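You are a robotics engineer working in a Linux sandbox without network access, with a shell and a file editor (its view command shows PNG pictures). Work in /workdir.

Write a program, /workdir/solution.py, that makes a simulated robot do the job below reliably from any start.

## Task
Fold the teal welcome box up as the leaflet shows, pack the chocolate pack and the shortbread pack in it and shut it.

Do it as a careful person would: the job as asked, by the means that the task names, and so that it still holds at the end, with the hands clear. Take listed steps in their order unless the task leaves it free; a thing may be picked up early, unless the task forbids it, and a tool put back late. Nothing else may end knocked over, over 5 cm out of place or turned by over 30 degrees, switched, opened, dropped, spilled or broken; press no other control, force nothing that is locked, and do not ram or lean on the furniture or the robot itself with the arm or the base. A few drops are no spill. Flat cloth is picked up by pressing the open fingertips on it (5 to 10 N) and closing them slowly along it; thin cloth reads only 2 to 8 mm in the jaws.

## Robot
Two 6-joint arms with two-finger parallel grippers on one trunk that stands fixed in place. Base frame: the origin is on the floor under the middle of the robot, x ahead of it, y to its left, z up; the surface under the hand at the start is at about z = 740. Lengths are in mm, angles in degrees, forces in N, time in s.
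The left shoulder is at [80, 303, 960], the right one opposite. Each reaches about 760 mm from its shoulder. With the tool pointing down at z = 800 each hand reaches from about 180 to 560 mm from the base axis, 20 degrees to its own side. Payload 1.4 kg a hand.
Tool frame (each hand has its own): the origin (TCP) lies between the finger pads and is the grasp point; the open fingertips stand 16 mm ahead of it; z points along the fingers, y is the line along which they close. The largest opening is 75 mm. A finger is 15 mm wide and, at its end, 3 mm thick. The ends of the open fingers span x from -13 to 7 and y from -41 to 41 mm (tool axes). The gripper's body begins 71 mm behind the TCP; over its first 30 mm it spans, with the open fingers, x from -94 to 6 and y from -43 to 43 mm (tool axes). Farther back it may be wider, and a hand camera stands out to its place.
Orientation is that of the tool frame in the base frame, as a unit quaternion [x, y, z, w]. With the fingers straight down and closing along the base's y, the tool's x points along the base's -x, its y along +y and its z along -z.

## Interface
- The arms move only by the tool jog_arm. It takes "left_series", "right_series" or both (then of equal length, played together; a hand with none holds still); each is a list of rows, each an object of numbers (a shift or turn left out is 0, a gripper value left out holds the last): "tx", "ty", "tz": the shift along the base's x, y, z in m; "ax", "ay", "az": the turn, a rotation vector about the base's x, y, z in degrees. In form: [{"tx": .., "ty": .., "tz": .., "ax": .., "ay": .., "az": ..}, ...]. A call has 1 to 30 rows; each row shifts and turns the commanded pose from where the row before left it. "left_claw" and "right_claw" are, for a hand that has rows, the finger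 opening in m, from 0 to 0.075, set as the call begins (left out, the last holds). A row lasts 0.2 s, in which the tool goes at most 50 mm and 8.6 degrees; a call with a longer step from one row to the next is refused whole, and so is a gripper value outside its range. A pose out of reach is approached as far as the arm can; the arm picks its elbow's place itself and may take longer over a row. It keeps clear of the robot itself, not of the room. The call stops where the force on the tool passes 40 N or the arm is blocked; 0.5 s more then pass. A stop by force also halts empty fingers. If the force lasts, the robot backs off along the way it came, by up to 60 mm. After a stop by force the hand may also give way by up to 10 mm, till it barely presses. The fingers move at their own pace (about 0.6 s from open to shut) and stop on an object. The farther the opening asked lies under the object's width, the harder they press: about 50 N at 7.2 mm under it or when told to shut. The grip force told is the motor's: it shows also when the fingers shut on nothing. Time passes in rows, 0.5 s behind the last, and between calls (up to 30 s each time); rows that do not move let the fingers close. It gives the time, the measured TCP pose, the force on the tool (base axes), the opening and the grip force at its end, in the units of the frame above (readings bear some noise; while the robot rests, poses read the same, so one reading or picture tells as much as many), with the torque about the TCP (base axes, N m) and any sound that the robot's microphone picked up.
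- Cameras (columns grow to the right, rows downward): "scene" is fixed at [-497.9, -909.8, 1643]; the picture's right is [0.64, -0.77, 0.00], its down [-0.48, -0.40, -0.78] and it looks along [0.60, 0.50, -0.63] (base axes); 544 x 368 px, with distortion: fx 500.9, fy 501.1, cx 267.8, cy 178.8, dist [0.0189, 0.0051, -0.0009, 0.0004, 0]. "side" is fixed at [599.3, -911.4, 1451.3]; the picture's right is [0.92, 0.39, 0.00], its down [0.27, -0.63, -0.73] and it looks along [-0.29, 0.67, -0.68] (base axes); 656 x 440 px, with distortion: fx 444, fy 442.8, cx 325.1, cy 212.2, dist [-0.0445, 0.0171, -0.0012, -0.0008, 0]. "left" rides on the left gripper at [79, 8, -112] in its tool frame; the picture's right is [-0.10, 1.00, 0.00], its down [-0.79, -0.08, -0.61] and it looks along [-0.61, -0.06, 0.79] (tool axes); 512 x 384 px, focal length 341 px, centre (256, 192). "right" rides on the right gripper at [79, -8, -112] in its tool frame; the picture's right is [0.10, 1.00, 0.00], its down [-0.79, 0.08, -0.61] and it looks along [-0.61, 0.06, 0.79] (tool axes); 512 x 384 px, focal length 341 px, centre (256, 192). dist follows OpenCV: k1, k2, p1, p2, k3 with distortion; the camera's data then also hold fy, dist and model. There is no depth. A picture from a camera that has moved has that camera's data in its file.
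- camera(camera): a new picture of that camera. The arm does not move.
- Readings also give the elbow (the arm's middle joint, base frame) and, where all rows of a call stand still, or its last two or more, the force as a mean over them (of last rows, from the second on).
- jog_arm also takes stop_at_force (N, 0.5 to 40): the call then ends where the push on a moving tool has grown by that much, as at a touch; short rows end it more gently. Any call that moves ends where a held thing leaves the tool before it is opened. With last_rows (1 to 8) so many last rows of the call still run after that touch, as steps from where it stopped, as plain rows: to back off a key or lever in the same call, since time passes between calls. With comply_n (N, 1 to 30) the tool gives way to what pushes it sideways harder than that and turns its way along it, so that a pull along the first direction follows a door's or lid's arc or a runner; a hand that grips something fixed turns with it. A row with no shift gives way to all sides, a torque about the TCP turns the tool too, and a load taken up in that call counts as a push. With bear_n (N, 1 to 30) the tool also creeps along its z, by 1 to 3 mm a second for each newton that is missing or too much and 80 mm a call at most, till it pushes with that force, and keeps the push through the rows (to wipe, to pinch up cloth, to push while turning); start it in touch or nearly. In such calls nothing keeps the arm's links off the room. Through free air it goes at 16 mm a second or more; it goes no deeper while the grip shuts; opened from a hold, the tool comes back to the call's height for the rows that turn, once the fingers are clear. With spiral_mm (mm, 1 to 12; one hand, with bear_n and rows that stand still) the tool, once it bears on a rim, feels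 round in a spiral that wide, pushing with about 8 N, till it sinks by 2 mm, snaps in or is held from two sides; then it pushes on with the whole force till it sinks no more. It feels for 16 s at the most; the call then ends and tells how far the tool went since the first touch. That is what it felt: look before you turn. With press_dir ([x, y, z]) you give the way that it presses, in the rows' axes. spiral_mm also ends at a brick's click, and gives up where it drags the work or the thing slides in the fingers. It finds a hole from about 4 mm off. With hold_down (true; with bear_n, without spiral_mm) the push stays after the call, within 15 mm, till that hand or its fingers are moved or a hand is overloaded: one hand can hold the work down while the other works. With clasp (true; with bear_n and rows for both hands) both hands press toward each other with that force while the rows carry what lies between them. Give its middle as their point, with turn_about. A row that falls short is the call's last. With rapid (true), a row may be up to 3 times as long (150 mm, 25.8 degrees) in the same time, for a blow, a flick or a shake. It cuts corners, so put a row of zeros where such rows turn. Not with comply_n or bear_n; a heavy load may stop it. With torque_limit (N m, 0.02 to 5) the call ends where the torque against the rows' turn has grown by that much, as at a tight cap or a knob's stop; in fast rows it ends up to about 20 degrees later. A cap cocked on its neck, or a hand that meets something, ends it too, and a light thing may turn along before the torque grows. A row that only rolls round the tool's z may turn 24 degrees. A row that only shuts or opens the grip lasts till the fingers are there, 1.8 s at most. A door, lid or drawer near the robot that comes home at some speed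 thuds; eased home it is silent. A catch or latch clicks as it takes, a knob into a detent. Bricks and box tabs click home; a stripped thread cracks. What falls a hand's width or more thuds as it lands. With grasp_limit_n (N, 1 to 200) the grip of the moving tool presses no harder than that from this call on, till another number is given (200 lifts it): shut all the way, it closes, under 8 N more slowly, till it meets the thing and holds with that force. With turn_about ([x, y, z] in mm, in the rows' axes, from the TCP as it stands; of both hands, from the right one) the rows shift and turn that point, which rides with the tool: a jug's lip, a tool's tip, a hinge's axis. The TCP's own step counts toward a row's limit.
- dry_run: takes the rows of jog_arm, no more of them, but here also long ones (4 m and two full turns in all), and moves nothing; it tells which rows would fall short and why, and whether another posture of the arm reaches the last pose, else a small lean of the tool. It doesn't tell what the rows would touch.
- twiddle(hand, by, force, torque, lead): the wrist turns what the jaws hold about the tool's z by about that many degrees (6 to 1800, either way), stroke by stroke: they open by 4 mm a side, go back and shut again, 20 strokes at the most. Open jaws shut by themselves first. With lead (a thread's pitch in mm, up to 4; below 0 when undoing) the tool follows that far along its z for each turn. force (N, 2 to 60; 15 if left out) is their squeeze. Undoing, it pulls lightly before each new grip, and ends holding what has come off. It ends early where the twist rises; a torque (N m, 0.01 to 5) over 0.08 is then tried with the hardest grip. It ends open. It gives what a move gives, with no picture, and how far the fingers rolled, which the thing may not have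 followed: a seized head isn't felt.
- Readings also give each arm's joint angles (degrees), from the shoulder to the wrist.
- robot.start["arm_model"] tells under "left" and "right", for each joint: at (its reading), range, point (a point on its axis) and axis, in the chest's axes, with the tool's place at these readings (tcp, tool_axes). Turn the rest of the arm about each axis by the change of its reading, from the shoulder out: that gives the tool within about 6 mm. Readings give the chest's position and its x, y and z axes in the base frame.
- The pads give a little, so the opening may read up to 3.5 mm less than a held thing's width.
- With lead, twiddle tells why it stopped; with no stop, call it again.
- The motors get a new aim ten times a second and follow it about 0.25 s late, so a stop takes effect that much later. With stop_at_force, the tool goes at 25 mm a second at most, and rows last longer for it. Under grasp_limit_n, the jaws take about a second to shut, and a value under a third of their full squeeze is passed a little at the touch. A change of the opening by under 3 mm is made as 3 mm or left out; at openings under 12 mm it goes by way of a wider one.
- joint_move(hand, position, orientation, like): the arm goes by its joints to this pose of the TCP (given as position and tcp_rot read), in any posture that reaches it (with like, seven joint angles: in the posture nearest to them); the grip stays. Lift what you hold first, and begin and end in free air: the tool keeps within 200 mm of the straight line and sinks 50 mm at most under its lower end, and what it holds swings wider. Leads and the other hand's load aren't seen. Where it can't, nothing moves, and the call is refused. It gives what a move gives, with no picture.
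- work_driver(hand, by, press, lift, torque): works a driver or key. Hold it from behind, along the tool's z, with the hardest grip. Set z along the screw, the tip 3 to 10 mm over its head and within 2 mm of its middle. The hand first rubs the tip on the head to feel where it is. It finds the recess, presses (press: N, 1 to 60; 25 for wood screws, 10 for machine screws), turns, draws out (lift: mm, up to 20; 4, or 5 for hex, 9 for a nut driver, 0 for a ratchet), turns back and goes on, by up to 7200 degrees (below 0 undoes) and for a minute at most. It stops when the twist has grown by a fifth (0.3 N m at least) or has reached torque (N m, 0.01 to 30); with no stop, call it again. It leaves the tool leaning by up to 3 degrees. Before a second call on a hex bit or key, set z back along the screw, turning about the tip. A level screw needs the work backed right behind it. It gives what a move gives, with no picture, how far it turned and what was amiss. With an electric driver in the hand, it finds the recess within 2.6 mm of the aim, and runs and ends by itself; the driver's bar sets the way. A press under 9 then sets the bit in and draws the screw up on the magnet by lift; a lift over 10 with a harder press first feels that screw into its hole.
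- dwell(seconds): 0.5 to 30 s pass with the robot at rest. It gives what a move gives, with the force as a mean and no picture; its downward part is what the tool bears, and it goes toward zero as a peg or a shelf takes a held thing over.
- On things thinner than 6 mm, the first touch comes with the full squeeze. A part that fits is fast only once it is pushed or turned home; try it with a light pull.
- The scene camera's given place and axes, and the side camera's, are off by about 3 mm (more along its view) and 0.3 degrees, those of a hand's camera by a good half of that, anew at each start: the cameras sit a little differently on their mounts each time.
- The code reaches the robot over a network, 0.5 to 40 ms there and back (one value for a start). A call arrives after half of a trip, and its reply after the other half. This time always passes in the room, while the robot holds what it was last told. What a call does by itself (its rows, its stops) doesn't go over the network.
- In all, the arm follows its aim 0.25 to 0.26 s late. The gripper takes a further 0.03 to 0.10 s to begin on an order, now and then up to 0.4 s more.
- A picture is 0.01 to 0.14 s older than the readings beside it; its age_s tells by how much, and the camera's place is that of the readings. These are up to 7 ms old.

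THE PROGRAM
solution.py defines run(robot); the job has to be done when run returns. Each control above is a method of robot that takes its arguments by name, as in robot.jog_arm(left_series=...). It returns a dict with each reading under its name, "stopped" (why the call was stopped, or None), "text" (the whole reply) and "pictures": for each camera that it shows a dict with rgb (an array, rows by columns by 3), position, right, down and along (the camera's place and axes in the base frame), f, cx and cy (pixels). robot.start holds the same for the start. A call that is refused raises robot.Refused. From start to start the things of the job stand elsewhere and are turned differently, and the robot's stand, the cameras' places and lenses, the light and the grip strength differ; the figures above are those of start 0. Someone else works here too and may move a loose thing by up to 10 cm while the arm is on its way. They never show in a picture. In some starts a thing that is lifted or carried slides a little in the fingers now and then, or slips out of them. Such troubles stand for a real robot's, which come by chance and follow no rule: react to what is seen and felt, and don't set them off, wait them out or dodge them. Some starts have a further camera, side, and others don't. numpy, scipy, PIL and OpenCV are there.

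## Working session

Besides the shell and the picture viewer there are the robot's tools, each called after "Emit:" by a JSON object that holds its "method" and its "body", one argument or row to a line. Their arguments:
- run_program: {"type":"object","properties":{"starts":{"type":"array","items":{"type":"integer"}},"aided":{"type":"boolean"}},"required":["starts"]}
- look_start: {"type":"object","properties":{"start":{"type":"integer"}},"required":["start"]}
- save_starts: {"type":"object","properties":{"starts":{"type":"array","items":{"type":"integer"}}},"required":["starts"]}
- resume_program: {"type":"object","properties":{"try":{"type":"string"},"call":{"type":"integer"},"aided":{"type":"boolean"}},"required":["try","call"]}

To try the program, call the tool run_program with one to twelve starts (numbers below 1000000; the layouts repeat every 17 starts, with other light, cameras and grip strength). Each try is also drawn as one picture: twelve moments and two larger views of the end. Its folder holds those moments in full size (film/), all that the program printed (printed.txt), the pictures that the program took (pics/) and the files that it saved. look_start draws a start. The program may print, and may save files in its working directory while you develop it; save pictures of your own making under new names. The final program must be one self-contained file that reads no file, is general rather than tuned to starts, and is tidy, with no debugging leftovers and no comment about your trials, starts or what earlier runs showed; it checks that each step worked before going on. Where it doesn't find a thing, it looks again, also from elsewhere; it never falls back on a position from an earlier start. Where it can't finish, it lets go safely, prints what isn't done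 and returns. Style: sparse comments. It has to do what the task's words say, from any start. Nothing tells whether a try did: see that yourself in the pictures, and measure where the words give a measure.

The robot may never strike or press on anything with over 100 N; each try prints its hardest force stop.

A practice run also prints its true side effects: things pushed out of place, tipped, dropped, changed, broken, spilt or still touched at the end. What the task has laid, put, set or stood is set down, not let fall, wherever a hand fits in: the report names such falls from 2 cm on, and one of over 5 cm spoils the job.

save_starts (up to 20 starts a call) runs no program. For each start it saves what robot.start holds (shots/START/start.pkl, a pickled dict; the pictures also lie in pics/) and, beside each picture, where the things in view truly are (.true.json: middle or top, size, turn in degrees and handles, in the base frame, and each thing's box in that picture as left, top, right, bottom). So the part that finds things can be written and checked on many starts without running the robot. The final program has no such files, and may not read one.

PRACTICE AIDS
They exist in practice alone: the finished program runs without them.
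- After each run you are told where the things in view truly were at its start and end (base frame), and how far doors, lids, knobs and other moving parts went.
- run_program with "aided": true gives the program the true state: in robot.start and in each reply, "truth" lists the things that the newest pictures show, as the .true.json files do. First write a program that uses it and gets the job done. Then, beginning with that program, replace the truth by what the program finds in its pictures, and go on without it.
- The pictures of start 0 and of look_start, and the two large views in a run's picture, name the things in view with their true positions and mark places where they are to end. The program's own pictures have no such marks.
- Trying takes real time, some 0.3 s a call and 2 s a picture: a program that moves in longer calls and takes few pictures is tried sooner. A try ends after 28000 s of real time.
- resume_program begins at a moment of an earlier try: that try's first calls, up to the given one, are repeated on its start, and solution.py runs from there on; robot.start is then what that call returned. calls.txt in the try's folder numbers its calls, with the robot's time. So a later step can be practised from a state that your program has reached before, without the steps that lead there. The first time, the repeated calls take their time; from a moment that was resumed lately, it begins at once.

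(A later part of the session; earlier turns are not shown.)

```bash
cd /workdir/dev; cat ears.py front.py harness.py xb.py x14.py x3.py off.py L
```

```text
from folds import *


class Twist(Crease):
    """An ear held from above by its faces and turned about its crease, between the angles low and high."""

    def __init__(self, cell, name, low, high, hand, flip, lean):
        super().__init__(cell, name, 117 if '+' in name else -117)
        self.hand, self.low, self.high, self.options = hand, low, high, (hand, flip, lean, high)
        self.up = self.axis * np.sign(self.axis[2])
        self.R = frame(-self.up - np.tan(lean * RAD) * self.out, flip * self.normal)
        self.radius = 42 if self.R[:, 0] @ self.out > 0 else 32
        self.cost = abs(lean) / 200 + (142 - high) / 40

    def pose(self, angle, height=0.0):
        R = rot(self.axis * angle * RAD) @ self.R
        return self.origin + self.radius * self.along(angle) + height * self.up - 16 * R[:, 2], R

    def outline(self):
        return [(*self.pose(angle, height), 30, 0 * UP) for angle, height in
                [(self.low, 45), (sets_to(self.high), 45)] + [(a, 0) for a in np.linspace(self.low, self.high, 6)]]


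class Tow(Crease):
    """A standing side held by its faces, by which the box is slid to another place."""

    def __init__(self, cell, name, place, hand, flip, lean, shift):
        super().__init__(cell, name, shift)
        self.hand, self.name, self.options = hand, name, (name, hand, flip, lean, shift)
        angle, now = cell.belief.angle(name), cell.belief.place
        self.up = self.along(angle)
        self.R = frame(-self.up + np.tan(lean * RAD) * self.axis, flip * self.along(angle + 90))
        self.p, self.centre = self.origin + 27 * self.up - 16 * self.R[:, 2], cell.spot(0, 0)
        self.shift, self.turn = np.r_[place[:2] - now[:2], 0], (place[2] - now[2] + np.pi) % (2 * np.pi) - np.pi
        self.cost = abs(lean) / 200 + abs(shift) / 300

    def at(self, t, height=0.0):
        p, R = swung((self.p + height * self.up, self.R), self.centre, UP * self.turn * t)
        return p + self.shift * t, R

    def outline(self):
        return [(*self.at(t, height), 30, 0 * UP) for t, height in ((0, 45), (0, 0), (0.5, 0), (1, 0), (1, 45))]


class Ears(Folder):
    def tow(self, place):
        tow = self.best([Tow(self, name, place, hand, flip, lean, shift) for name in ('side+', 'side-') for hand in SIGN
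                         for flip in (1, -1) for lean in (-30, -15, 0, 15, 30) for shift in (-30, 0, 30)
                         if self.belief.angle(name) > 60], NAMES, 'move the box')
        hand = tow.hand
        self.travel(hand, *tow.at(0, 45), 30)
        self.go(hand, *tow.at(0), 10)
        self.grip(hand, 0, 2)
        if self.arms[hand].width > 1.2:
            n = int(max(np.linalg.norm(tow.shift) / 12, abs(tow.turn) / RAD / 3)) + 3
            start = self.arms[hand].pose()[0]
            self.follow({hand: [tow.at(k / n, 2) for k in range(n + 1)]})
            p, R = tow.at(1, 2)
            for _ in range(2):
                short = (tow.at(1)[0] - tow.p - self.arms[hand].pose()[0] + start) * [1, 1, 0]
                if np.linalg.norm(short) > 5:
                    p = p + short
                    self.go(hand, p, R, 6)
            self.belief.place[:] += [*tow.shift[:2], tow.turn]
        self.note('towed', hand)
        self.grip(hand, 30)
        self.go(hand, *tow.at(1, 45), 12)
        self.belief.loosen(5, 2)
        self.belief.expect(tow.name, self.belief.angle(tow.name), 3)
        self.locate(hand)

    def twists(self, name):
        low, hand = self.belief.angle(name), 'left' if 'front' in name else 'right'
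        return [Twist(self, name, low, high, hand, flip, lean) for flip in (1, -1) for high in (142, 132, 115, 95, 75, 60)
                for lean in (-30, -15, 0, 15, 30, 45) if sets_to(high) > low + 4]

    def fold_ear(self, name):
        spots = [(x, y) for x in (-40, 40) for y in (-106, -50, 50, 106, 190)]
        twist, hold = self.pair(self.twists(name), carried_by('side' + name[-1]), spots, 10)
        hand, rest = twist.hand, sets_to(twist.high)
        self.park(hand)
        self.hold(hold)
        self.travel(hand, *twist.pose(twist.low, 45), 30)
        self.go(hand, *twist.pose(twist.low), 10)
        self.grip(hand, 0, 2)
        self.note('gripped', hand)
        if self.arms[hand].width > 1.2:
            self.follow({hand: [twist.pose(angle) for angle in np.linspace(twist.low, twist.high, 20)]})
            self.note('turned', hand)
            self.wait(8)
            self.follow({hand: [twist.pose(angle) for angle in np.linspace(twist.high, rest + 3, 9)]})
            self.note('back', hand)
        else:
            rest = twist.low
        self.grip(hand, 30)
        self.go(hand, *twist.pose(rest, 45), 12)
        self.unhold(hold)
        return self.check(hand, name, rest)
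from ears import *


class Raise(Grasp):
    """The inner wall held by its faces and carried up, so that the front wall follows."""

    def __init__(self, cell, *options):
        super().__init__(cell, 'top', *options)

    def carried(self, share, depth=18.0, front=88):
        front, angle = share * front, self.high - 25 * (1 - share)
        p, R = self.pose(angle, depth)
        return p + 49.2 * (self.along(front) - self.out), R

    def outline(self):
        return super().outline()[:4] + [(*self.carried(share), 20, -3 * UP) for share in (0, 0.35, 0.7, 1)]


class Roll(Crease):
    """One fingertip pushes the inner wall over and down while the other backs the front wall."""
    reach = 31.0

    def __init__(self, cell, hand, flip, lean, tilt):
        super().__init__(cell, 'front', 0)
        self.hand, self.flip, self.tilt, self.options = hand, flip, tilt, (hand, flip, lean, tilt)
        self.R = frame(-UP + np.tan(lean * RAD) * self.axis, -flip * self.out)
        self.corner = lowest_corner(self.R, [0])[0]
        self.start = cell.belief.angle('front'), cell.belief.angle('top') + cell.belief.angle('inner')
        self.cost = abs(lean) / 200 + abs(tilt - 35) / 60

    def touch(self, front, bend, gap=0.0):
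        return (self.origin + 49.2 * self.along(front) + 6.7 * self.along(front + np.clip(bend - 12, 0, 90)) +
                self.reach * self.along(front + bend) - (HALF + gap) * self.along(front + bend + 90))

    def roll(self, bend):
        return self.tilt * np.clip((165 - bend) / 70, 0, 1)

    def width(self, bend):
        bend = max(bend, 95)
        return ((self.origin - self.touch(90, bend)) @ self.out + HALF) / np.cos(self.roll(bend) * RAD)

    def pose(self, front, bend, gap=0.0, width=None):
        R = rot(-self.axis * self.roll(bend) * RAD) @ self.R
        return self.touch(front, bend, gap) - R @ [self.corner, self.flip * (width or self.width(bend)) / 2, 16], R

    def outline(self):
        return [(*self.pose(*self.start, 30), 50, 0 * UP)] + [
            (*self.pose(90, bend), self.width(bend), -3 * UP) for bend in (95, 135, 180)]


FRONT = ['front', 'top', 'inner']


class Front(Ears):
    def raise_front(self):
        moves = [Raise(self, low, high, 'left', flip, lean, 0) for flip in (1, -1) for low in (65, 72, 80)
                 for high in (120, 130, 140) for lean in range(-45, 46, 15)]
        grasp, hold = self.pair(moves, FRONT, [(x, y) for x in (-40, 0, 40) for y in (106, 160, 210)], 14)
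        hand = grasp.hand
        self.park(hand)
        self.hold(hold)
        depth = self.seize(grasp, self.belief.angle('inner') + self.belief.angle('top'))
        if depth:
            self.bend(grasp, depth, grasp.low, grasp.high - 25)
            for a, b in ((0, 0.5), (0.5, 1)):
                self.follow({hand: [(*grasp.carried(share, depth), -3 * share * UP) for share in np.linspace(a, b, 10)]})
                self.note('carried', hand)
            self.wait(9)
            self.note('held', hand)
            self.follow({hand: [grasp.carried(share, depth) for share in np.linspace(1, 0.55, 8)]})
            self.note('back', hand)
        self.grip(hand, 60)
        self.go(hand, *grasp.carried(0.55 * bool(depth), -30), 12)
        self.unhold(hold)
        self.belief.expect('top', 50, 10)
        self.belief.expect('inner', 10, 5)
        return self.check(hand, 'front', 48)

    def roll_front(self):
        moves = [Roll(self, 'left', flip, lean, tilt) for flip in (1, -1) for lean in range(-30, 31, 15) for tilt in (28, 35)]
        roll, hold = self.pair(moves, NAMES, [(x, y) for x in (-40, 0, 40) for y in (50, 106, 160)], 14)
        hand, (front, bend), arm = roll.hand, roll.start, self.arms[roll.hand]
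        self.park(hand)
        self.hold(hold)
        self.travel(hand, *roll.pose(front, bend, 30), roll.width(95))
        self.go(hand, *roll.pose(front, bend, 4), 10)
        for a, b in ((0, 0.33), (0.33, 0.66), (0.66, 1)):
            self.follow({hand: [roll.pose(front + (90 - front) * t, bend + (95 - bend) * t) for t in np.linspace(a, b, 5)]})
            self.note('over', hand)
        claw = arm.width
        for bend in (110, 125, 140, 152, 164, 172, 180):
            self.follow({hand: [(*roll.pose(90, bend, width=claw), -4 * UP)]}, rest=0)
            claw = min(roll.width(bend), claw - 3.1)
            self.follow({hand: [(*roll.pose(90, bend), -4 * UP)]}, {hand: claw})
            self.note(f'roll {bend}', hand, arm.grip, self.heard)
        self.grip(hand, 5)
        self.note('squeeze', hand, arm.grip, self.heard)
        self.wait(6)
        self.grip(hand, 24)
        self.note('open', hand, arm.grip, self.heard)
        p, R = roll.pose(90, 180)
        self.go(hand, p + 60 * UP, R, 12)
        self.unhold(hold)
        for name in FRONT:
            self.belief.expect(name, 90, 4)
        self.locate(hand)


import pickle as _pk, copy as _cp, os as _os
np.set_printoptions(precision=1, suppress=True, linewidth=200)
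_LOG = open('log.txt', 'w'); MOCK = bool(_os.environ.get('MOCK'))
def log(*a):
    print(*a, file=_LOG, flush=True)
class Spy:
    def __init__(self, robot, n=0):
        self._r, self.n, self.start, self.Refused = robot, n, robot.start, robot.Refused
        self.truth, self.trace, self.job, self.t, self.loud, self.said = {}, [], None, 0, 0, {}
        self.note(robot.start)
    def note(self, r):
        for t in r.get('truth') or []:
            self.truth[t['name'].replace('teal welcome ', '')] = t
    def __getattr__(self, name):
        f = getattr(self._r, name)
        def call(**k):
            r = f(**k); self.n += 1; self.note(r); self.t = r.get('time', self.t)
            extra = [l for l in r['text'].split('\n') if l and not l.startswith(('stops so far', 'time', 'left_', 'right_', 'chest', 'right joints', 'left joints', 'taken', 'stops so far'))]
            if extra:
                self.loud = getattr(self, 'loud', 0) + 1 if 'out of reach' in extra[0] else 0
                if self.loud < 4: log('   !', self.n, name, ' | '.join(extra).replace('out of reach, approached as far as the arm can', 'short')[:260])
            self.trace.append((self.n, name, k, {a: b for a, b in r.items() if a != 'pictures'}, {h: (a.cmd, a.push.copy(), a.synced) for h, a in self.job.arms.items()} if self.job else None))
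            return r
        return call
    SHORT = {'right side': 'side+', 'left side': 'side-', 'right front ear': 'front ear+', 'left front ear': 'front ear-', 'right back ear': 'back ear+', 'left back ear': 'back ear-', 'front wall': 'front', 'wall top': 'top', 'inner wall': 'inner', 'back wall': 'back', 'lid': 'lid', 'lid flap': 'flap', 'right lid wing': 'wing+', 'left lid wing': 'wing-'}
    def angles(self):
        return {s: self.truth['box ' + n]['now'] for n, s in self.SHORT.items() if 'box ' + n in self.truth}
    def tell(self):
        b = self.truth.get('box')
        if not b: return ''
        return f"T {b['centre'][0]:.0f},{b['centre'][1]:.0f} y{b['yaw']:.0f} " + (f"z{b['centre'][2]:.0f} t{b['tilt']} " if b['tilt'] or b['centre'][2] > 743 else '') + self.news()
    def news(self):
        out = {k: v for k, v in self.angles().items() if abs(v - self.said.get(k, 0)) > 1.6}; self.said.update(out)
        return ' '.join(f"{k.replace('ront ','').replace('ack ','')}={v:.0f}" for k, v in out.items())
def save(job, tag, say=True):
    d = {'arms': {h: dict(a.__dict__) for h, a in job.arms.items()}, 'x': job.belief.x, 'P': job.belief.P, 'n': job.robot.n, 'truth': job.robot.truth,
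         'job': {k: v for k, v in job.__dict__.items() if k not in ('arms', 'belief', 'robot', 'packs')}, 'packs': {n: dict(p.__dict__) for n, p in job.packs.items()}}
    _pk.dump(d, open(f'ck_{tag}.pkl', 'wb'))
    if say: log('== checkpoint', tag, 'call', job.robot.n, 't', job.robot.t)
def load(cls, robot, path):
    d = _pk.load(open(path, 'rb')); job = cls.__new__(cls); job.__dict__.update(d['job'])
    job.robot = Spy(robot, d['n']); job.robot.truth = {**d['truth'], **job.robot.truth}; job.robot.job = job; job.arms = {}
    for h, a in d['arms'].items():
        job.arms[h] = Arm.__new__(Arm); job.arms[h].__dict__.update({k: v for k, v in a.items() if not hasattr(Arm, k)})
    job.packs = {}
    for n, p in d.get('packs', {}).items(): job.packs[n] = Pack.__new__(Pack); job.packs[n].__dict__.update(p)
    job.belief = Belief(job.arms); job.belief.x, job.belief.P = d['x'], d['P']
    if MOCK: robot.adopt(job)
    return job
def finish(job):
    _pk.dump(job.robot.trace, open('trace.pkl', 'wb'))

_look = Cell.look
def _logged_look(self, name, *sweep):
    if MOCK: return True
    pic = self.picture(name)
    _pk.dump((name, pic, {h: dict(a.__dict__) for h, a in self.arms.items()}, self.belief.x.copy(), self.belief.P.copy(), dict(self.robot.truth)), open(f'v{self.robot.n:03d}.pkl', 'wb'))
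    v, share = self.belief.update(name, pic, *sweep)
    log('look', self.robot.n, name, round(share, 2), self.belief.place[:2], round(self.belief.place[2] / RAD, 1), 'err', ' '.join(f"{k.replace('ront ','').replace('ack ','')}{self.belief.angle(k) - v:+.0f}" for k, v in self.robot.angles().items() if abs(self.belief.angle(k) - v) > 2.5), '|', self.robot.tell())
    return share > SURE
Cell.look = _logged_look
def snap(self, name):
    if MOCK: return
    pic = self.picture(name)
    _pk.dump((name, pic, {h: dict(a.__dict__) for h, a in self.arms.items()}, self.belief.x.copy(), self.belief.P.copy(), dict(self.robot.truth)), open(f'v{self.robot.n:03d}.pkl', 'wb'))
Cell.snap = snap
def _note(self, tag, P=None, *more):
    s = ''
    if hasattr(P, 'foot'):
        A = self.arms[P.hand]; t = P.tips(A) - P.origin
        s = f"in {t[0] @ P.out:.1f} {t[0][2]:.1f} out {t[1] @ P.out:.1f} {t[1][2]:.1f} w {A.width} g {A.grip} F {A.force[2]:.0f}"
    elif hasattr(P, 'polar'):
        A = self.arms[P.hand]; t = P.at(A); a, r = P.polar(t)
        s = f"a {a:.0f} r {r:.1f} z {t[2] - TABLE:.1f} s {(t - P.origin) @ P.axis:.0f}"
    elif isinstance(P, str):
        A = self.arms[P]; p, R = A.pose(); s = f'tip {self.in_box(p + 16 * R[:, 2])} w {A.width}'
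    log(self.robot.n, tag, s, *more, self.robot.tell())
Cell.note = _note
def tell_belief(J, guess={}):
    if MOCK:
        for n, a in guess.items(): J.belief.expect(n, a, 1.5)
        return
    J.snap('scene')
    for n, a in J.robot.angles().items(): J.belief.expect(n, a, 1.5)
    b = J.robot.truth['box']; d = np.array(b['centre'][:2]) - J.belief.place[:2]
    J.belief.place[:2] += d; J.belief.place[2] = b['yaw'] * RAD; J.belief.loosen(2, 1)
def tell_angles(J, guess={}):
    for n, a in (guess if MOCK else J.robot.angles()).items(): J.belief.expect(n, a, 1.5)
def tell_packs(J):
    for n, size in (('chocolate pack', (115, 50, 19)), ('shortbread pack', (110, 52, 21))):
        t = J.robot.truth[n]; J.packs[n] = Pack(size, t['centre'], t['yaw'] * RAD)
def move_to(J, x, y, yaw=180):
    place = np.array([x, y, yaw * RAD])
    for _ in range(3):
        d = place - J.belief.place; d[2] = (d[2] + np.pi) % (2 * np.pi) - np.pi
        if np.hypot(*d[:2]) < 12 and abs(d[2]) < 4 * RAD: break
        hand = J.drag(place); J.locate(hand)
_check = Cell.check
def _told_check(J, hand, name, angle, spread=10.0):
    if MOCK: J.survey(hand); J.belief.expect(name, angle, 1.5); return angle
    n = J.robot.n; _check(J, hand, name, angle, spread)
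    log('   seen', name, round(J.belief.angle(name)), 'true', round(J.robot.angles().get(name, -99)), 'in', J.robot.n - n, 'ck', J.robot.n); save(J, J.robot.n, False)
    return J.belief.angle(name)
Cell.check = _told_check
def fresh(cls, robot, path, hand='left'):
    J = load(cls, robot, '/workdir/runs/' + path)
    for a in J.arms.values():
        if not MOCK and a.hand + '_position' in robot.start: a.read(robot.start)
    J.belief.loosen(5, 2, 3); J.locate(hand)
    return J
def run(robot):
    J = fresh(Front, robot, '046_start10/ck_ears.pkl'); robot = J.robot
    try:
        for k in range(4):
            if J.belief.angle('top') < 17: J.pry('top')
        save(J, 'pried')
        J.raise_front(); save(J, 'raised')
        J.roll_front()
        J.park('left'); J.park('right'); save(J, 'all')
    except Trouble as e: log(e)
    finally: finish(J)
def tipoff(R, side, w):
    ys = [side * w / 2] if side else [-3, 3]
    c = np.array([(x, y, 16) for x in (-5, 6) for y in ys])
    return c[(c @ R.T)[:, 2].argmin()]
def boot(robot):
    robot = Spy(robot); J = Cell(robot); robot.job = J; B = J.belief
    J.fixtures = np.array([(555 + .72 * z, y, 740 + z) for y in range(-400, 40, 15) for z in range(0, 270, 10)])
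    pic = robot.start['pictures']['scene']
    B.place[:] = find_blank([B.view('scene', pic)])[0]; B.update('scene', pic)
    J.park('right')
    for h in ('left', 'right'):
        for k in range(6): J.survey(h)
        J.park(h)
        log(np.degrees(J.arms[h].trail).round(2).T.tolist())
    J.look('scene')
    save(J, 'cal')
    return J
def run(robot):
    J = boot(robot); robot = J.robot
    L, Rr = J.arms['left'], J.arms['right']
    def tip(A, o): p, R2 = A.pose(); return J.in_box(p + R2 @ o)
    R = leaning(-40, 30, 140); oh = tipoff(R, 0, 0); p = J.spot(55, 10, 2.7) - R @ oh
    J.travel('left', p + [0, 0, 30], R, 0)
    J.go('left', p + [0, 0, 6], R, 10); log(tip(L, oh), J.settle('left', p + [0, 0, 6], R, point=oh), tip(L, oh))
    for f in (3, 12):
        J.go('left', p, R, 10, force=-UP * f); log('hold', f, tip(L, oh), L.force)
    out = J.way(-1, 0); up = UP
    R = frame(-UP - .1 * out + np.tan(30 * RAD) * np.array([0, 1, 0]), -out); o = tipoff(R, -1, 75)
    def pose(r, z): return J.spot(-91.5 - r, 25, z) - R @ o, R
    J.travel('right', *pose(53, 30), 75); J.go('right', *pose(53, 6), 10); log(tip(Rr, o)); log('settle', J.settle('right', *pose(53, 6), .7, point=o), tip(Rr, o))
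    J.go('right', *pose(53, 0), 3, force=-2 * up); log('down', tip(Rr, o), Rr.force)
    save(J, 'down')
    for f in (2.5, 5):
        J.go('right', *pose(49, 0), 3, force=-1 * up - f * out); log('in', tip(Rr, o), Rr.force, np.degrees(Rr.behind), robot.tell())
    for a in (2, 4, 7, 10, 15, 20, 25, 35, 45, 55, 65):
        c, s = np.cos(a * RAD), np.sin(a * RAD)
        J.go('right', *pose(49 * c, 49 * s), 5, force=-5 * (c * out + s * up) * (1 if a < 30 else .3)); log(a, tip(Rr, o), Rr.force, np.degrees(Rr.behind), robot.tell())
    for r in (0, -10, -20, -30, -38):
        J.go('right', *pose(r, 30), 6); log('push', r, tip(Rr, o), Rr.force, np.degrees(Rr.behind), robot.tell())
        J.go('right', *pose(42, 30), 10); log('  back', tip(Rr, o), robot.tell())
    robot.dwell(seconds=20); log(robot.tell())
    J.go('right', *pose(42, 100), 20); J.snap('right'); J.snap('side'); J.snap('scene'); log(robot.tell())
    save(J, 'end'); finish(J)
# offline access to a checkpoint
import os, runpy, numpy as np
os.environ['MOCK'] = '1'; os.makedirs('/tmp/mock', exist_ok=True); os.chdir('/tmp/mock')
G = runpy.run_path('/workdir/solution.py'); G = G['run'].__globals__; globals().update({k: v for k, v in G.items() if not k.startswith('__')})
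class R0:
    start = {}; Refused = Exception
    def adopt(s, j): pass
def ck(path, cls=None): return load(cls or Folder, R0(), '/workdir/runs/' + path)
def marks(J, moves, skip, beside=None, n=6):
    out = []
    for m in moves:
        other = J.arms[OTHER[m.hand]]
        poses = beside.outline() if beside else [(*HOME[other.hand], 75)]
        S = J.space(m.hand, skip, [(other.solve(*p[:2])[0], p[2]) for p in poses]); S.marks = np.full(4, -9.)
        f = S.rate(m.outline()); out.append((f - m.cost, m.options, round(f, 2), round(m.cost, 2), np.round(S.marks, 2).tolist()))
    for o in sorted(out, key=lambda o: -o[0])[:n]: print(*o[1:])
#!/bin/bash
cd /workdir/runs; d=$(ls -d [0-9]* | tail -1); echo $d; sed "${3:-s/T [0-9]*,-*[0-9]* y-*[0-9]* /T /}" $d/log.txt | cut -c1-${1:-150} | tail -n ${2:-200}
```

```bash
cd /workdir/dev; cat see.py; cat kin.py | head -100
```

```text
from box import *
from types import SimpleNamespace

# ---------------------------------------------------------------- pictures


class View:
    """A picture with its camera."""

    def __init__(self, picture, C=None, R=None):
        self.C = np.array(picture['position'], float) if C is None else C
        self.R = camera_axes(picture) if R is None else R
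        self.focal = np.array([picture['f'], picture.get('fy', picture['f'])])
        self.centre = np.array([picture['cx'], picture['cy']])
        self.dist = np.array(picture.get('dist', np.zeros(5)), float)
        self.rgb = cv2.GaussianBlur(picture['rgb'].astype(np.float32), (0, 0), 0.7)
        self.size = np.array(self.rgb.shape[1::-1])
        red, green = self.rgb[..., 0], self.rgb[..., 1]
        self.teal = (green - red) / (green + red + 6)
        self.hidden = np.zeros(red.shape, np.uint8)

    def project(self, points):
        d = (points - self.C) @ self.R
        depth = d[..., 2]
        xy = d[..., :2] / np.maximum(depth, 1.0)[..., None]
        if self.dist.any():
            k1, k2, p1, p2, _ = self.dist
            x, y = xy[..., 0], xy[..., 1]
            r = np.minimum(x * x + y * y, 1.5)
            k = 1 + k1 * r + k2 * r * r
            xy = np.stack([x * k + 2 * p1 * x * y + p2 * (r + 2 * x * x),
                           y * k + p1 * (r + 2 * y * y) + 2 * p2 * x * y], -1)
        return xy * self.focal + self.centre, depth

    def rays(self, uv):
        xy = (np.asarray(uv, float) - self.centre) / self.focal
        if self.dist.any():
            xy = cv2.undistortPoints(xy.reshape(-1, 1, 2), np.eye(3), self.dist).reshape(xy.shape)
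        return np.concatenate([xy, np.ones(xy.shape[:-1] + (1,))], -1) @ self.R.T

    def on_plane(self, uv, z):
        rays = self.rays(uv)
        return self.C + rays * (z - self.C[2]) / np.minimum(rays[..., 2:], -1e-3)

    def inside(self, uv, depth, border=3):
        return (depth > 20) & (uv > border).all(-1) & (uv < self.size - border).all(-1)

    def fill(self, image, points, value=1, offset=0, hull=False):
        """Paint a polygon or a convex body, cut off before the camera."""
        depth = (points - self.C) @ self.R[:, 2] - 15
        n = len(points)
        pairs = [(i, j) for i in range(n) for j in range(n) if i != j] if hull and depth.min() < 0 else \
            [(i, (i + 1) % n) for i in range(n)]
        kept = []
        for i, j in pairs:
            if depth[i] > 0:
                kept.append(points[i])
            if depth[i] * depth[j] < 0:
                kept.append(points[i] + (points[j] - points[i]) * depth[i] / (depth[i] - depth[j]))
        if len(kept) > 2:
            uv = np.int32(np.clip(self.project(np.array(kept))[0] + offset - 0.5, -3e4, 3e4) * 8)
            cv2.fillPoly(image, [cv2.convexHull(uv) if hull else uv], value, shift=3)

    def hide_arms(self, arms, own=None):
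        self.hidden[:] = 0
        for hand, arm in arms.items():
            mask = np.zeros_like(self.hidden)
            p, R = arm.pose()
            pieces = hand_pieces(arm.width)
            for piece in pieces[:-3] if hand == own else pieces:
                self.fill(mask, piece @ R.T + p, hull=True)
            if hand != own:
                ball = cuboid([-38] * 3, [38] * 3)
                for a, b in arm_links(hand, arm.q):
                    self.fill(mask, np.vstack([a + ball, b + ball]), hull=True)
            self.hidden |= cv2.dilate(mask, np.ones((9, 9), np.uint8))
        if own is None:
            self.fill(self.hidden, PLATFORM, hull=True)


PLATFORM = cuboid((-130, -420, 850), (125, 420, 900))


def sample(image, uv):
    flat = (uv.reshape(-1, uv.shape[-2], 2) - 0.5).astype(np.float32)
    out = cv2.remap(image, flat[..., 0], flat[..., 1], cv2.INTER_LINEAR, borderMode=cv2.BORDER_REPLICATE)
    return out.reshape(uv.shape[:-1] + image.shape[2:])


def silhouette(view, Rs, ts, pad=0):
    image = np.zeros(tuple(view.size[::-1] + 2 * pad), np.uint8)
    for outline, R, t in zip(OUTLINES, Rs, ts):
        view.fill(image, outline @ R.T + t, offset=pad)
    return image


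def teal_level(view):
    strong = view.teal[(view.teal > 0.2) & (view.hidden == 0)]
    return 0.5 * np.median(strong) if len(strong) > 200 else 0.18


def turn_camera_onto_box(view, place, angles, pad=72):
    """Turn a poorly known camera so that the model covers the teal in its picture."""
    Rs, ts = panel_frames(place, angles)
    votes = np.where(view.hidden > 0, 0, np.where(view.teal > view.level, 1, -1)).astype(np.float32)
    votes = cv2.resize(votes, None, fx=0.25, fy=0.25, interpolation=cv2.INTER_AREA)
    start, best = view.R, (-np.inf, view.R)
    for roll in np.arange(-9, 10, 3) * RAD:
        view.R = start @ rz(roll)
        model = cv2.resize(np.float32(silhouette(view, Rs, ts, pad)), None, fx=0.25, fy=0.25, interpolation=cv2.INTER_AREA)
        score = cv2.matchTemplate(model, votes, cv2.TM_CCORR)
        score -= 0.03 * ((np.indices(score.shape) - pad // 4) ** 2).sum(0)
        _, value, _, at = cv2.minMaxLoc(score)
        if value > best[0]:
            shift = (np.array(at) * 4 - pad) / view.focal
            best = (value, view.R @ ry(shift[0]) @ rx(-shift[1]))
    view.R = best[1]


def visible_edges(view, place, angles):
    """Points where the picture should change from teal to something else, the way out of the teal,
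    how the points shift that way with the unknowns, and their panels."""
    Rs, ts = panel_frames(place, angles)
    use = (EDGE_CREASE < 0) | (np.abs(angles[EDGE_CREASE]) > 0.5)
    panel, cut = EDGE_PANEL[use], EDGE_CREASE[use] < 0
    point = np.einsum('nij,nj->ni', Rs[panel], EDGE_POINT[use]) + ts[panel]
    normal, face = np.einsum('nij,nj->ni', Rs[panel], EDGE_NORMAL[use]), Rs[panel][:, :, 2]
    ray, along = point - view.C, np.cross(face, normal)
    out = np.cross(ray, along)
    out /= np.linalg.norm(out, axis=1)[:, None] + 1e-9
    out *= np.sign((out * normal).sum(1))[:, None]
    near = HALF * np.where(cut[:, None], -np.sign((ray * face).sum(1))[:, None] * face, out)
    wide = cut & ((ray * normal).sum(1) < 0) & (np.abs((out * near).sum(1)) * view.focal[0] > np.linalg.norm(ray, axis=1))
    point = np.vstack([point + near, (point - near)[wide]])
    panel, out, along = (np.concatenate([a, a[wide]]) for a in (panel, out, along))
    uv, depth = view.project(point)
    keep = view.inside(uv, depth, 5)
    panel, point, out, along, uv, depth = (a[keep] for a in (panel, point, out, along, uv, depth))
    if not len(uv):
        return uv, uv, np.zeros((0, 9 + len(CREASES))), panel
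    probes = point - view.C + np.array([-2.2, -0.8, 0.8, 2.2])[:, None, None] * out * (depth / view.focal[0])[:, None]
    met, teal = (a.reshape(4, -1) for a in cast(view.C, probes.reshape(-1, 3), Rs, ts))
    keep = (teal[0] == teal[1]) & (teal[1] != teal[2]) & (teal[2] == teal[3]) & (met[1:3] == panel).any(0)
    out *= np.where(teal[0], 1, -1)[:, None]
    panel, point, out, along, uv = (a[keep] for a in (panel, point, out, along, uv))
    slope = np.stack([view.project(point + 0.1 * e)[0] - uv for e in np.eye(3)], -1) * 10
    tangent = np.einsum('nij,nj->ni', slope, along)
    n = np.c_[tangent[:, 1], -tangent[:, 0]]
    n /= np.linalg.norm(n, axis=1)[:, None] + 1e-9
    n *= np.sign((np.einsum('nij,nj->ni', slope, out) * n).sum(1))[:, None]
    keep = (sample(view.hidden, uv[:, None] + n[:, None] * [[-3], [4]]) == 0).all(1) if len(uv) else keep[:0]
    panel, point, slope, n, uv = (a[keep] for a in (panel, point, slope, n, uv))
    g = np.einsum('ni,nij->nj', n, slope)
    J = np.zeros((len(uv), 9 + len(CREASES)))
    J[:, :3], J[:, 3:6] = -g, -np.cross(point - view.C, g)
    J[:, 6:8], J[:, 8] = g[:, :2], np.cross(point - ts[0], g)[:, 2]
    axes = np.einsum('cij,cj->ci', Rs[1:], CREASE_AXIS)
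    moments = np.cross(np.einsum('cij,cj->ci', Rs[1:], CREASE_AT) + ts[1:], axes)
    J[:, 9:] = MOVED_BY[panel] * (np.cross(point, g) @ axes.T + g @ moments.T)
    return uv, n, J, panel


def find_edges(view, uv, n, reach):
    """Offset along n to where the teal ends near each point, and whether it does."""
    far = int(np.ceil(reach.max())) + 4
    s = np.arange(-far, far + 0.1, 0.5)
    spots = uv[:, None] + n[:, None] * s[:, None]
    rgb, teal = sample(view.rgb, spots), sample(view.teal, spots)
    bad = (sample(view.hidden, spots) > 0) | ~view.inside(spots, 100, 1)
    s, tint = s[6:-6], rgb[..., 1] - rgb[..., 0]
    step = tint[:, 4:-8] - tint[:, 8:-4]
    valid = (teal[:, 1:-11] > view.level) & (np.minimum(teal[:, 8:-4], teal[:, 11:-1]) < view.level) & ~bad[:, :-12] & ~bad[:, 12:]
    score = np.where(valid & (np.abs(s) <= reach[:, None]), step / (np.abs(tint[:, 1:-11]) + 5), 0)
    score *= 1 - 0.4 * np.minimum(np.abs(s) / reach[:, None], 1)
    k = score.argmax(1)
    weight = np.maximum(step, 0) ** 2 * (np.abs(np.arange(len(s)) - k[:, None]) <= 3)
    return (weight * s).sum(1) / (weight.sum(1) + 1e-9), score.max(1) > 0.15


def slide_box_onto_teal(view, place, angles, far):
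    """The place, at most so far off, at which the model covers the teal in a picture best."""
    grid = np.indices((200, 200)).transpose(1, 2, 0) * 4.0 - 400 + place[:2]
    uv, depth = view.project(np.concatenate([grid, np.full((200, 200, 1), TABLE + 5)], -1))
    votes = np.where(sample(view.teal, uv) > view.level, 1, -1) * (view.inside(uv, depth) & (sample(view.hidden, uv) == 0))
    pad, best = int(far / 4), (-np.inf, place)
    votes = np.pad(np.float32(votes), pad)
    for turn in np.arange(-3, 3.1) * 2.5 * RAD if far < 50 else np.arange(-12, 13) * 3 * RAD:
        model = np.zeros((200, 200), np.float32)
        for outline, R, t in zip(OUTLINES, *panel_frames(place + [0, 0, turn], angles)):
            corners = outline @ R.T + t
            shadow = corners[:, :2] + (corners - view.C)[:, :2] * np.clip((corners[:, 2:] - TABLE - 5) / np.maximum(view.C[2] - corners[:, 2:], 1), -1, 3)
            cv2.fillPoly(model, [np.int32((shadow - place[:2] + 400)[:, ::-1] * 2)], 1, shift=3)
        score = cv2.matchTemplate(votes, model, cv2.TM_CCORR) - 0.05 * ((np.indices((2 * pad + 1,) * 2) - pad) ** 2).sum(0)
        _, value, _, at = cv2.minMaxLoc(score)
        best = max(best, (value, place + [4 * (at[1] - pad), 4 * (at[0] - pad), turn]), key=lambda b: b[0])
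    return best[1]


class Belief:
    """Joint Gaussian estimate of both arms' calibration, the fixed cameras, the box's place and its creases."""
    SLOT = {'left': slice(0, 31), 'right': slice(31, 62), 'scene': slice(62, 68), 'side': slice(68, 74)}
    BOX = slice(74, 77 + len(CREASES))

    def __init__(self, arms):
        self.arms = arms
        fixed = np.r_[3, 3, 3, np.full(3, 0.3 * RAD)]
        self.x = np.r_[CAL_MEAN, CAL_MEAN, np.zeros(15 + len(CREASES))]
        self.P = np.diag(np.r_[CAL_SD, CAL_SD, fixed, fixed, 10, 10, 0.05, np.full(len(CREASES), 1e-3)] ** 2)

    @property
    def place(self):
        return self.x[74:77]

    @property
    def angles(self):
        return self.x[77:]

    def angle(self, name):
        return self.angles[CREASES.index(name)] / RAD

    def doubt(self, name):
        k = 77 + CREASES.index(name)
        return np.sqrt(self.P[k, k]) / RAD

    def loosen(self, mm=0.0, turn=0.0, creases=0.0):
        self.P[self.BOX, self.BOX] += np.diag(np.r_[mm, mm, turn * RAD, creases * RAD * (self.angles > 0.1)] ** 2)

    def expect(self, name, degrees, spread):
        k = 77 + CREASES.index(name)
        self.x[k], self.P[k], self.P[:, k] = degrees * RAD, 0, 0
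        self.P[k, k] = (spread * RAD) ** 2

    def camera(self, name, picture, values):
        if name in self.arms:
            return self.arms[name].camera(values)
        return picture['position'] + values[:3], rot(values[3:]) @ camera_axes(picture)

    def view(self, name, picture):
        view = View(picture, *self.camera(name, picture, self.x[self.SLOT[name]]))
        view.hide_arms(self.arms, name if name in self.arms else None)
        view.level = teal_level(view)
        return view

    def sensitivity(self, name, picture):
        """How the camera's pose, the box's place and the creases follow from the state."""
        slot = self.SLOT[name]
        C0, R0 = self.camera(name, picture, self.x[slot])
        A = np.zeros((9 + len(CREASES), len(self.x)))
        A[6:, self.BOX] = np.eye(3 + len(CREASES))
        for k in range(slot.start, slot.stop):
            values = self.x[slot].copy()
            values[k - slot.start] += 1e-4
            C, R = self.camera(name, picture, values)
            D = R @ R0.T
            A[:6, k] = np.r_[C - C0, D[2, 1], D[0, 2], D[1, 0]] * 1e4
        return A

    def update(self, name, picture, free=None, scores=None):
        """Fit the model to a picture and return the share of its edges that was found. The crease free may
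        stand at any angle; how well each of SWEEP fits is added to scores."""
        sight = Sight(self, name, picture)
        y = np.zeros(len(sight.S))
        if sight.vague > 1.5 * RAD:
            turn_camera_onto_box(sight.view, self.place, self.angles)
            y[3:6] = rotvec(sight.view.R @ sight.R.T)
        skip = MOVED_BY[:, CREASES.index(free)] if free else np.zeros(len(NAMES), bool)
        fit = sight.fit(y, skip)
        for far in (40, 140):
            if fit.share < 0.82 and sight.vague < 1.5 * RAD:
                fit = max(fit, sight.refit(far, skip), key=lambda f: f.merit)
        sight.anew = fit.anew
        if free and fit.share > 0.5:
            total, k = scores + sight.sweep(fit.y, free), 9 + CREASES.index(free)
            fit.y[k] = SWEEP[total.argmax()] * RAD - self.angles[k - 9]
            fit = sight.fit(fit.y, skip & False, (5, 3, 2.5), [k], 4 * RAD)
            if fit.share > SURE:
                scores[:] = total
        sight.view.marks = fit
        if fit.share > SURE:
            for k, (value, spread) in fit.anew.items():
                j = self.BOX.start + k - 6
                self.x[j], self.P[j], self.P[:, j] = self.x[j] + value, 0, 0
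                self.P[j, j] = spread ** 2
            K = self.P @ sight.A.T @ np.linalg.inv(fit.S)
            self.x += K @ (fit.y - fit.mean)
            self.P -= K @ (fit.S - fit.after) @ K.T
            self.P = (self.P + self.P.T) / 2
            for hand, arm in self.arms.items():
                arm.cal = self.x[self.SLOT[hand]].copy()
        return sight.view, fit.share


SWEEP = np.arange(-6, 153, 3.0)
SURE = 0.72


class Sight:
    """One picture against the belief. The unknowns are the changes of the camera's pose, the box's place and the creases."""

    def __init__(self, belief, name, picture):
        self.view, self.box, self.A = belief.view(name, picture), belief.x[belief.BOX].copy(), belief.sensitivity(name, picture)
        self.C, self.R, self.S = self.view.C, self.view.R, self.A @ belief.P @ self.A.T
        self.vague, self.anew = np.sqrt(np.trace(self.S[3:6, 3:6])), {}
        shift, turn = (0.6 + 150 * self.vague ** 2, 0.12 * RAD + 0.3 * self.vague ** 2) if name in SIGN else (0.2, 0.02 * RAD)
        self.S[:6, :6] += np.diag(np.repeat([shift, turn], 3) ** 2)

    def edges(self, y):
        self.view.C, self.view.R = self.C + y[:3], rot(y[3:6]) @ self.R
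        return visible_edges(self.view, self.box[:3] + y[6:9], self.box[3:] + y[9:])

    def fit(self, y, skip, limits=(22, 16, 11, 7, 5, 3, 2.5), anew=(), spread=0.0):
        """Unknowns listed in anew forget what was believed and begin at y."""
        fit = SimpleNamespace(y=y.copy(), mean=np.zeros(len(y)), S=self.S.copy(), share=0.0, merit=0.0,
                              anew={**self.anew, **{k: (y[k], s) for k, s in zip(anew, np.ones(len(anew)) * spread)}})
        for k, (value, sd) in fit.anew.items():
            fit.mean[k], fit.S[k], fit.S[:, k] = value, 0, 0
            fit.S[k, k] = sd ** 2
        prior = np.linalg.inv(fit.S)
        for limit in limits:
            uv, n, J, panel = self.edges(fit.y)
            uv, n, J = (a[~skip[panel]] for a in (uv, n, J))
            if len(uv) < 10:
                fit.share = fit.merit = 0.0
                break
            reach = np.clip(3.5 * np.sqrt(((J @ fit.S) * J).sum(1)), 2.5, limit)
            offset, found = find_edges(self.view, uv, n, reach)
            move = np.zeros(len(y))
            for _ in range(3):
                weight = found / (1 + ((offset - J @ move) / (0.25 * reach)) ** 2) / (0.6 + 0.1 * reach) ** 2
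                fit.after = np.linalg.inv(J.T @ (J * weight[:, None]) + prior)
                move = fit.after @ (J.T @ (weight * offset) - prior @ (fit.y - fit.mean))
            fit.y += move
            fit.uv, fit.good, fit.rest = uv, found & (np.abs(offset - J @ move) < 1.2), offset - J @ move
            fit.share, fit.merit = fit.good.sum() / max(len(uv), 25), 2 * fit.good.sum() - len(uv) - 15 * bool(fit.anew)
        return fit

    def refit(self, far, skip):
        """Fit as if the box had been moved."""
        y = np.zeros(len(self.S))
        self.view.C, self.view.R = self.C, self.R
        y[6:9] = slide_box_onto_teal(self.view, self.box[:3], self.box[3:], far) - self.box[:3]
        return self.fit(y, skip, anew=[6, 7, 8], spread=np.array([8, 8, 3 * RAD]))

    def sweep(self, y, name):
        """For each angle of one crease, the edges that are found less those that are missing."""
        k, y, scores = 9 + CREASES.index(name), y.copy(), []
        for angle in SWEEP * RAD:
            y[k] = angle - self.box[k - 6]
            uv, n, J, _ = self.edges(y)
            if len(uv):
                slack = 1.5 + 1.5 * RAD * np.abs(J[:, k])
                offset, found = find_edges(self.view, uv, n, slack + 1)
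                scores.append((2 * found / (1 + (offset / slack) ** 4) - 1).sum())
            else:
                scores.append(0)
        return np.array(scores)


GRID_ORIGIN, GRID_STEP, GRID_SHAPE = np.array([-100.0, -900.0]), 4.0, (300, 420)


def table_grid(z=TABLE):
    cells = np.indices(GRID_SHAPE).transpose(1, 2, 0) * GRID_STEP + GRID_ORIGIN
    return np.concatenate([cells, np.full(GRID_SHAPE + (1,), z)], -1)


def find_blank(views):
    """Place of the flat blank from pictures of the table, and the share of it that shows teal."""
    votes = np.zeros(GRID_SHAPE, np.float32)
    for view in views:
        uv, depth = view.project(table_grid())
        seen = view.inside(uv, depth) & (sample(view.hidden, uv) == 0)
        votes += seen * np.where(sample(view.teal, uv) > view.level, 1, -1)
    votes = np.pad(np.clip(votes, -1, 1), 90)
    best = (-np.inf, None, 1)
    for yaw in np.arange(0, 360, 3) * RAD:
        model = np.zeros((181, 181), np.float32)
        for outline in OUTLINES:
            cv2.fillPoly(model, [np.int32(((outline @ rz(yaw).T)[:, 1::-1] / GRID_STEP + 90) * 8)], 1, shift=3)
        area = model.sum()
        model -= 0.5 * (cv2.dilate(model, np.ones((9, 9), np.uint8)) - model)
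        _, value, _, at = cv2.minMaxLoc(cv2.matchTemplate(votes, model, cv2.TM_CCORR))
        if value > best[0]:
            best = (value, np.r_[GRID_ORIGIN + GRID_STEP * np.array(at[::-1]), yaw], area)
    return best[1], best[0] / best[2]
import numpy as np
import cv2
from scipy.spatial.transform import Rotation as Rot

TABLE = 740.0
SIGN = {'left': 1.0, 'right': -1.0}
Q_LO = np.radians([-148, -88, -88, -88, -88, -118])
Q_HI = np.radians([148, 118, 85, 88, 88, 118])
TOOL0 = np.array([[0, 0, 1], [0, 1, 0], [-1, 0, 0.0]])
DOWN = np.diag([-1.0, 1, -1])


def rx(a):
    c, s = np.cos(a), np.sin(a)
    return np.array([[1, 0, 0], [0, c, -s], [0, s, c]])


def ry(a):
    c, s = np.cos(a), np.sin(a)
    return np.array([[c, 0, s], [0, 1, 0], [-s, 0, c]])


def rz(a):
    c, s = np.cos(a), np.sin(a)
    return np.array([[c, -s, 0], [s, c, 0], [0, 0, 1]])


def rot(v):
    return cv2.Rodrigues(np.asarray(v, float))[0]


def rotvec(R):
    return Rot.from_matrix(R).as_rotvec()


def unit(v):
    v = np.asarray(v, float)
    return v / np.linalg.norm(v)


def chain(hand, q):
    """Joint origins, joint axes and the tool pose for six joint angles."""
    p0 = np.array([60.0, 300 * SIGN[hand], 960])
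    R0 = rz(q[0])
    p1 = p0 + 20 * R0[:, 0]
    R1 = R0 @ ry(q[1])
    p2 = p1 + 264 * R1[:, 2]
    R2 = R1 @ ry(q[2])
    p3 = p2 + R2 @ [245, 0, 60]
    R3 = R2 @ ry(q[3])
    p4 = p3 + 74 * R3[:, 0]
    R4 = R3 @ rz(q[4])
    R5 = R4 @ rx(q[5])
    axes = np.array([R0[:, 2], R0[:, 1], R0[:, 1], R0[:, 1], R3[:, 2], R4[:, 0]])
    return np.array([p0, p1, p2, p3, p4, p4]), axes, p4 + R5 @ [166.3, 0, -44], R5 @ TOOL0


def fk(hand, q):
    return chain(hand, q)[2:]


def ik(hand, p, R):
    """Joint angles for a tool pose, and the least distance to a joint limit in radians."""
    w = p - 44 * R[:, 0] - 166.3 * R[:, 2] - [60, 300 * SIGN[hand], 960]
    q0 = np.arctan2(w[1], w[0])
    B = rz(q0).T
    w, M = B @ w, B @ R @ TOOL0.T
    q4 = np.arcsin(np.clip(M[1, 0], -1, 1))
    pitch = np.arctan2(-M[2, 0], M[0, 0])
    if pitch < -np.pi / 2:
        pitch += 2 * np.pi
    N = (ry(pitch) @ rz(q4)).T @ M
    q5 = np.arctan2(N[2, 1], N[1, 1])
    x, z = w[0] - 20 - 74 * np.cos(pitch), w[2] + 74 * np.sin(pitch)
    a, b, d = 264.0, np.hypot(245, 60), np.hypot(x, z)
    bend = np.arccos(np.clip((d * d - a * a - b * b) / (2 * a * b), -1, 1))
    q1 = np.arctan2(x, z) - np.arctan2(b * np.sin(bend), a + b * np.cos(bend))
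    q2 = bend - np.arctan2(245, 60)
    q = np.array([q0, q1, q2, pitch - q1 - q2, q4, q5])
    margin = min((q - Q_LO).min(), (Q_HI - q).min(), (a + b - 4 - d) / 100)
    return q, margin


def read_pose(reply, hand):
    return (np.array(reply[hand + '_position'], float),
            Rot.from_quat(reply[hand + '_tcp_rot']).as_matrix())


def read_joints(reply, hand):
    j = np.radians(reply[hand + '_joint angles'])
    s = SIGN[hand]
    return np.array([-s * j[0], j[1], j[3] - np.pi / 2, j[4], s * (j[5] - np.pi / 2), -s * j[6]])
```

```bash
cd /workdir/dev; ./L 150 80 's/ T \([0-9]*,-*[0-9]*\) y/ \1 y/; s/; the commanded.*//' | grep -vE '^look| nip| over 1'; ls ../runs/048_start10 | head -30; cat mock.py
```

```text
048_start10
314 bend the top  ('left', -1, 25, 0, 36, 8) 0.6 407,-29 y178 
330  roll -0  405,-26 y178 
   seen top 0 true 0 in 2 ck 336
336 bend the top  ('left', -1, 25, 0, 36, 8) 0.59 405,-26 y178 
358  roll 36  52/10 52/10 52/10 52/8 52/8 51/6 51/6 51/5 51/4 405,-23 y178 top=26 inner=15
   seen top 9 true 10 in 2 ck 364
364 bend the top  ('left', -1, 25, 0, 36, 8) 0.6 405,-22 y178 
386  roll 36  52/10 52/9 51/8 51/8 51/7 51/6 51/5 51/4 50/2 404,-20 y178 top=35 inner=13
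   seen top 15 true 16 in 2 ck 392
392 bend the top  ('left', -1, 25, 0, 36, 8) 0.62 404,-20 y178 
411  roll 27  53/9 53/8 53/7 53/6 52/4 52/3 52/1 403,-18 y178 top=35 inner=10
   seen top 15 true 16 in 2 ck 417
== checkpoint pried call 417 t 785.3
417 pair  ('left', -1, 30, 0, 65, 130) 0.97 ('right', 40, 210, 60, 20, 180) 0.97 403,-17 y178 
424 down tip [  -6.7 -160.6   15. ] w 59.6 [ 1.5  0.7 -0.5] 12.9 403,-17 y178 
426 shut tip [ -14.7 -150.3   43.6] w 2.0 57.9 408,-19 y177 front=8 top=36 inner=20
427 bend 105 tip [ -14.3 -120.1   53.2] w 2.0 408,-19 y177 front=12 top=73
428 carried tip [ -13.8 -105.5   81. ] w 2.0 408,-20 y177 z755 t8 top=80 back=6 lid=2
429 carried tip [-13.4 -84.1  94.6] w 2.0 408,-21 y177 z762 t13 front=21 top=91 inner=13 back=9
430 held tip [-12.9 -83.5  94.9] w 2.0 407,-21 y177 z761 t12 front=24 top=89
431 back tip [  -8.1 -104.1   79.1] w 2.0 403,-18 y178 z752 t6 front=19 top=83 back=4
   seen front 8 true 9 in 2 ck 436
== checkpoint raised call 436 t 837.0
436 pair  ('left', -1, 0, 35) 1 ('right', 40, 160, 60, 20, 180) 1.0 403,-17 y178 
443 over tip [   5.7 -139.9   50.4] w 48.0 403,-18 y178 z746 t3 front=16 top=74 inner=10 back=3
444 over tip [   4.6 -105.1   53.4] w 48.0 403,-18 y178 z747 t4 front=23 top=100 inner=14
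445 over tip [  3.5 -76.8  38.1] w 48.2 403,-17 y178 fear+=94 fear-=94 front=12 top=129 back=-0
447 roll 110 tip [  4.8 -77.3  26.9] w 42.9 0.1  403,-17 y178 front=4 top=139
449 roll 125 tip [  5.  -78.4  23.5] w 37.0 0.6  403,-17 y178 front=6
451 roll 140 tip [  5.5 -80.8  20.8] w 29.9 0.3  403,-17 y178 fear+=95 fear-=96
453 roll 152 tip [  5.5 -82.8  19. ] w 24.0 0.8  403,-17 y178 top=141
455 roll 164 tip [  5.8 -85.1  18.5] w 18.0 0.2  403,-17 y178 front=8
457 roll 172 tip [  6.  -86.3  17.9] w 14.3 3.6  403,-17 y178 fear+=91 fear-=91 front=1
459 roll 180 tip [  6.2 -84.3  15.3] w 11.4 14.4  403,-17 y178 fear+=94 fear-=94 top=147
460 squeeze tip [  5.9 -84.2  17.9] w 9.2 24.4  403,-17 y178 fear+=92 fear-=92 inner=11
462 open tip [  5.7 -83.8  18.1] w 24.2 0.0  403,-17 y178 fear+=90 fear-=90 top=141
== checkpoint all call 468 t 894.9
calls.txt
ck_336.pkl
ck_364.pkl
ck_392.pkl
ck_417.pkl
ck_436.pkl
ck_all.pkl
ck_pried.pkl
ck_raised.pkl
film
film.png
log.txt
pics
printed.txt
solution.py
trace.pkl
v314.pkl
v336.pkl
v364.pkl
v392.pkl
v417.pkl
v436.pkl
v466.pkl
import os, sys, runpy, time, numpy as np
os.environ['MOCK'] = '1'; os.makedirs('/tmp/mock', exist_ok=True); os.chdir('/tmp/mock')
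from scipy.spatial.transform import Rotation as Rot
G = runpy.run_path('/workdir/solution.py')
class Mock:
    class Refused(Exception): pass
    def __init__(s): s.start = {}; s.t = 0; s.n = 0
    def adopt(s, job): s.job = job; s.w = {h: a.width for h, a in job.arms.items()}
    def reply(s):
        r = {'stopped': None, 'text': '', 'time': s.t}; s.n += 1
        for h, a in s.job.arms.items():
            p, R = G['fk'](h, a.aim)
            r.update({h + '_position': p, h + '_tcp_rot': Rot.from_matrix(R).as_quat(), h + '_width': s.w[h], h + '_wrist_force': [0, 0, 0], h + '_grip_force': 9})
        return r
    def jog_arm(s, **k):
        for h in s.w:
            if h + '_claw' in k: assert 0 <= k[h + '_claw'] <= .075 and h + '_series' in k; s.w[h] = max(k[h + '_claw'] * 1000, 2)
            s.t += .2 * len(k.get(h + '_series', []))
        return s.reply()
    def joint_move(s, **k): return s.reply()
    def dwell(s, seconds): s.t += seconds; return s.reply()
m = Mock(); t = time.time()
try: G['run'](m)
finally: print('mock calls', m.n, 'sim', round(m.t), 'real', round(time.time() - t))
```

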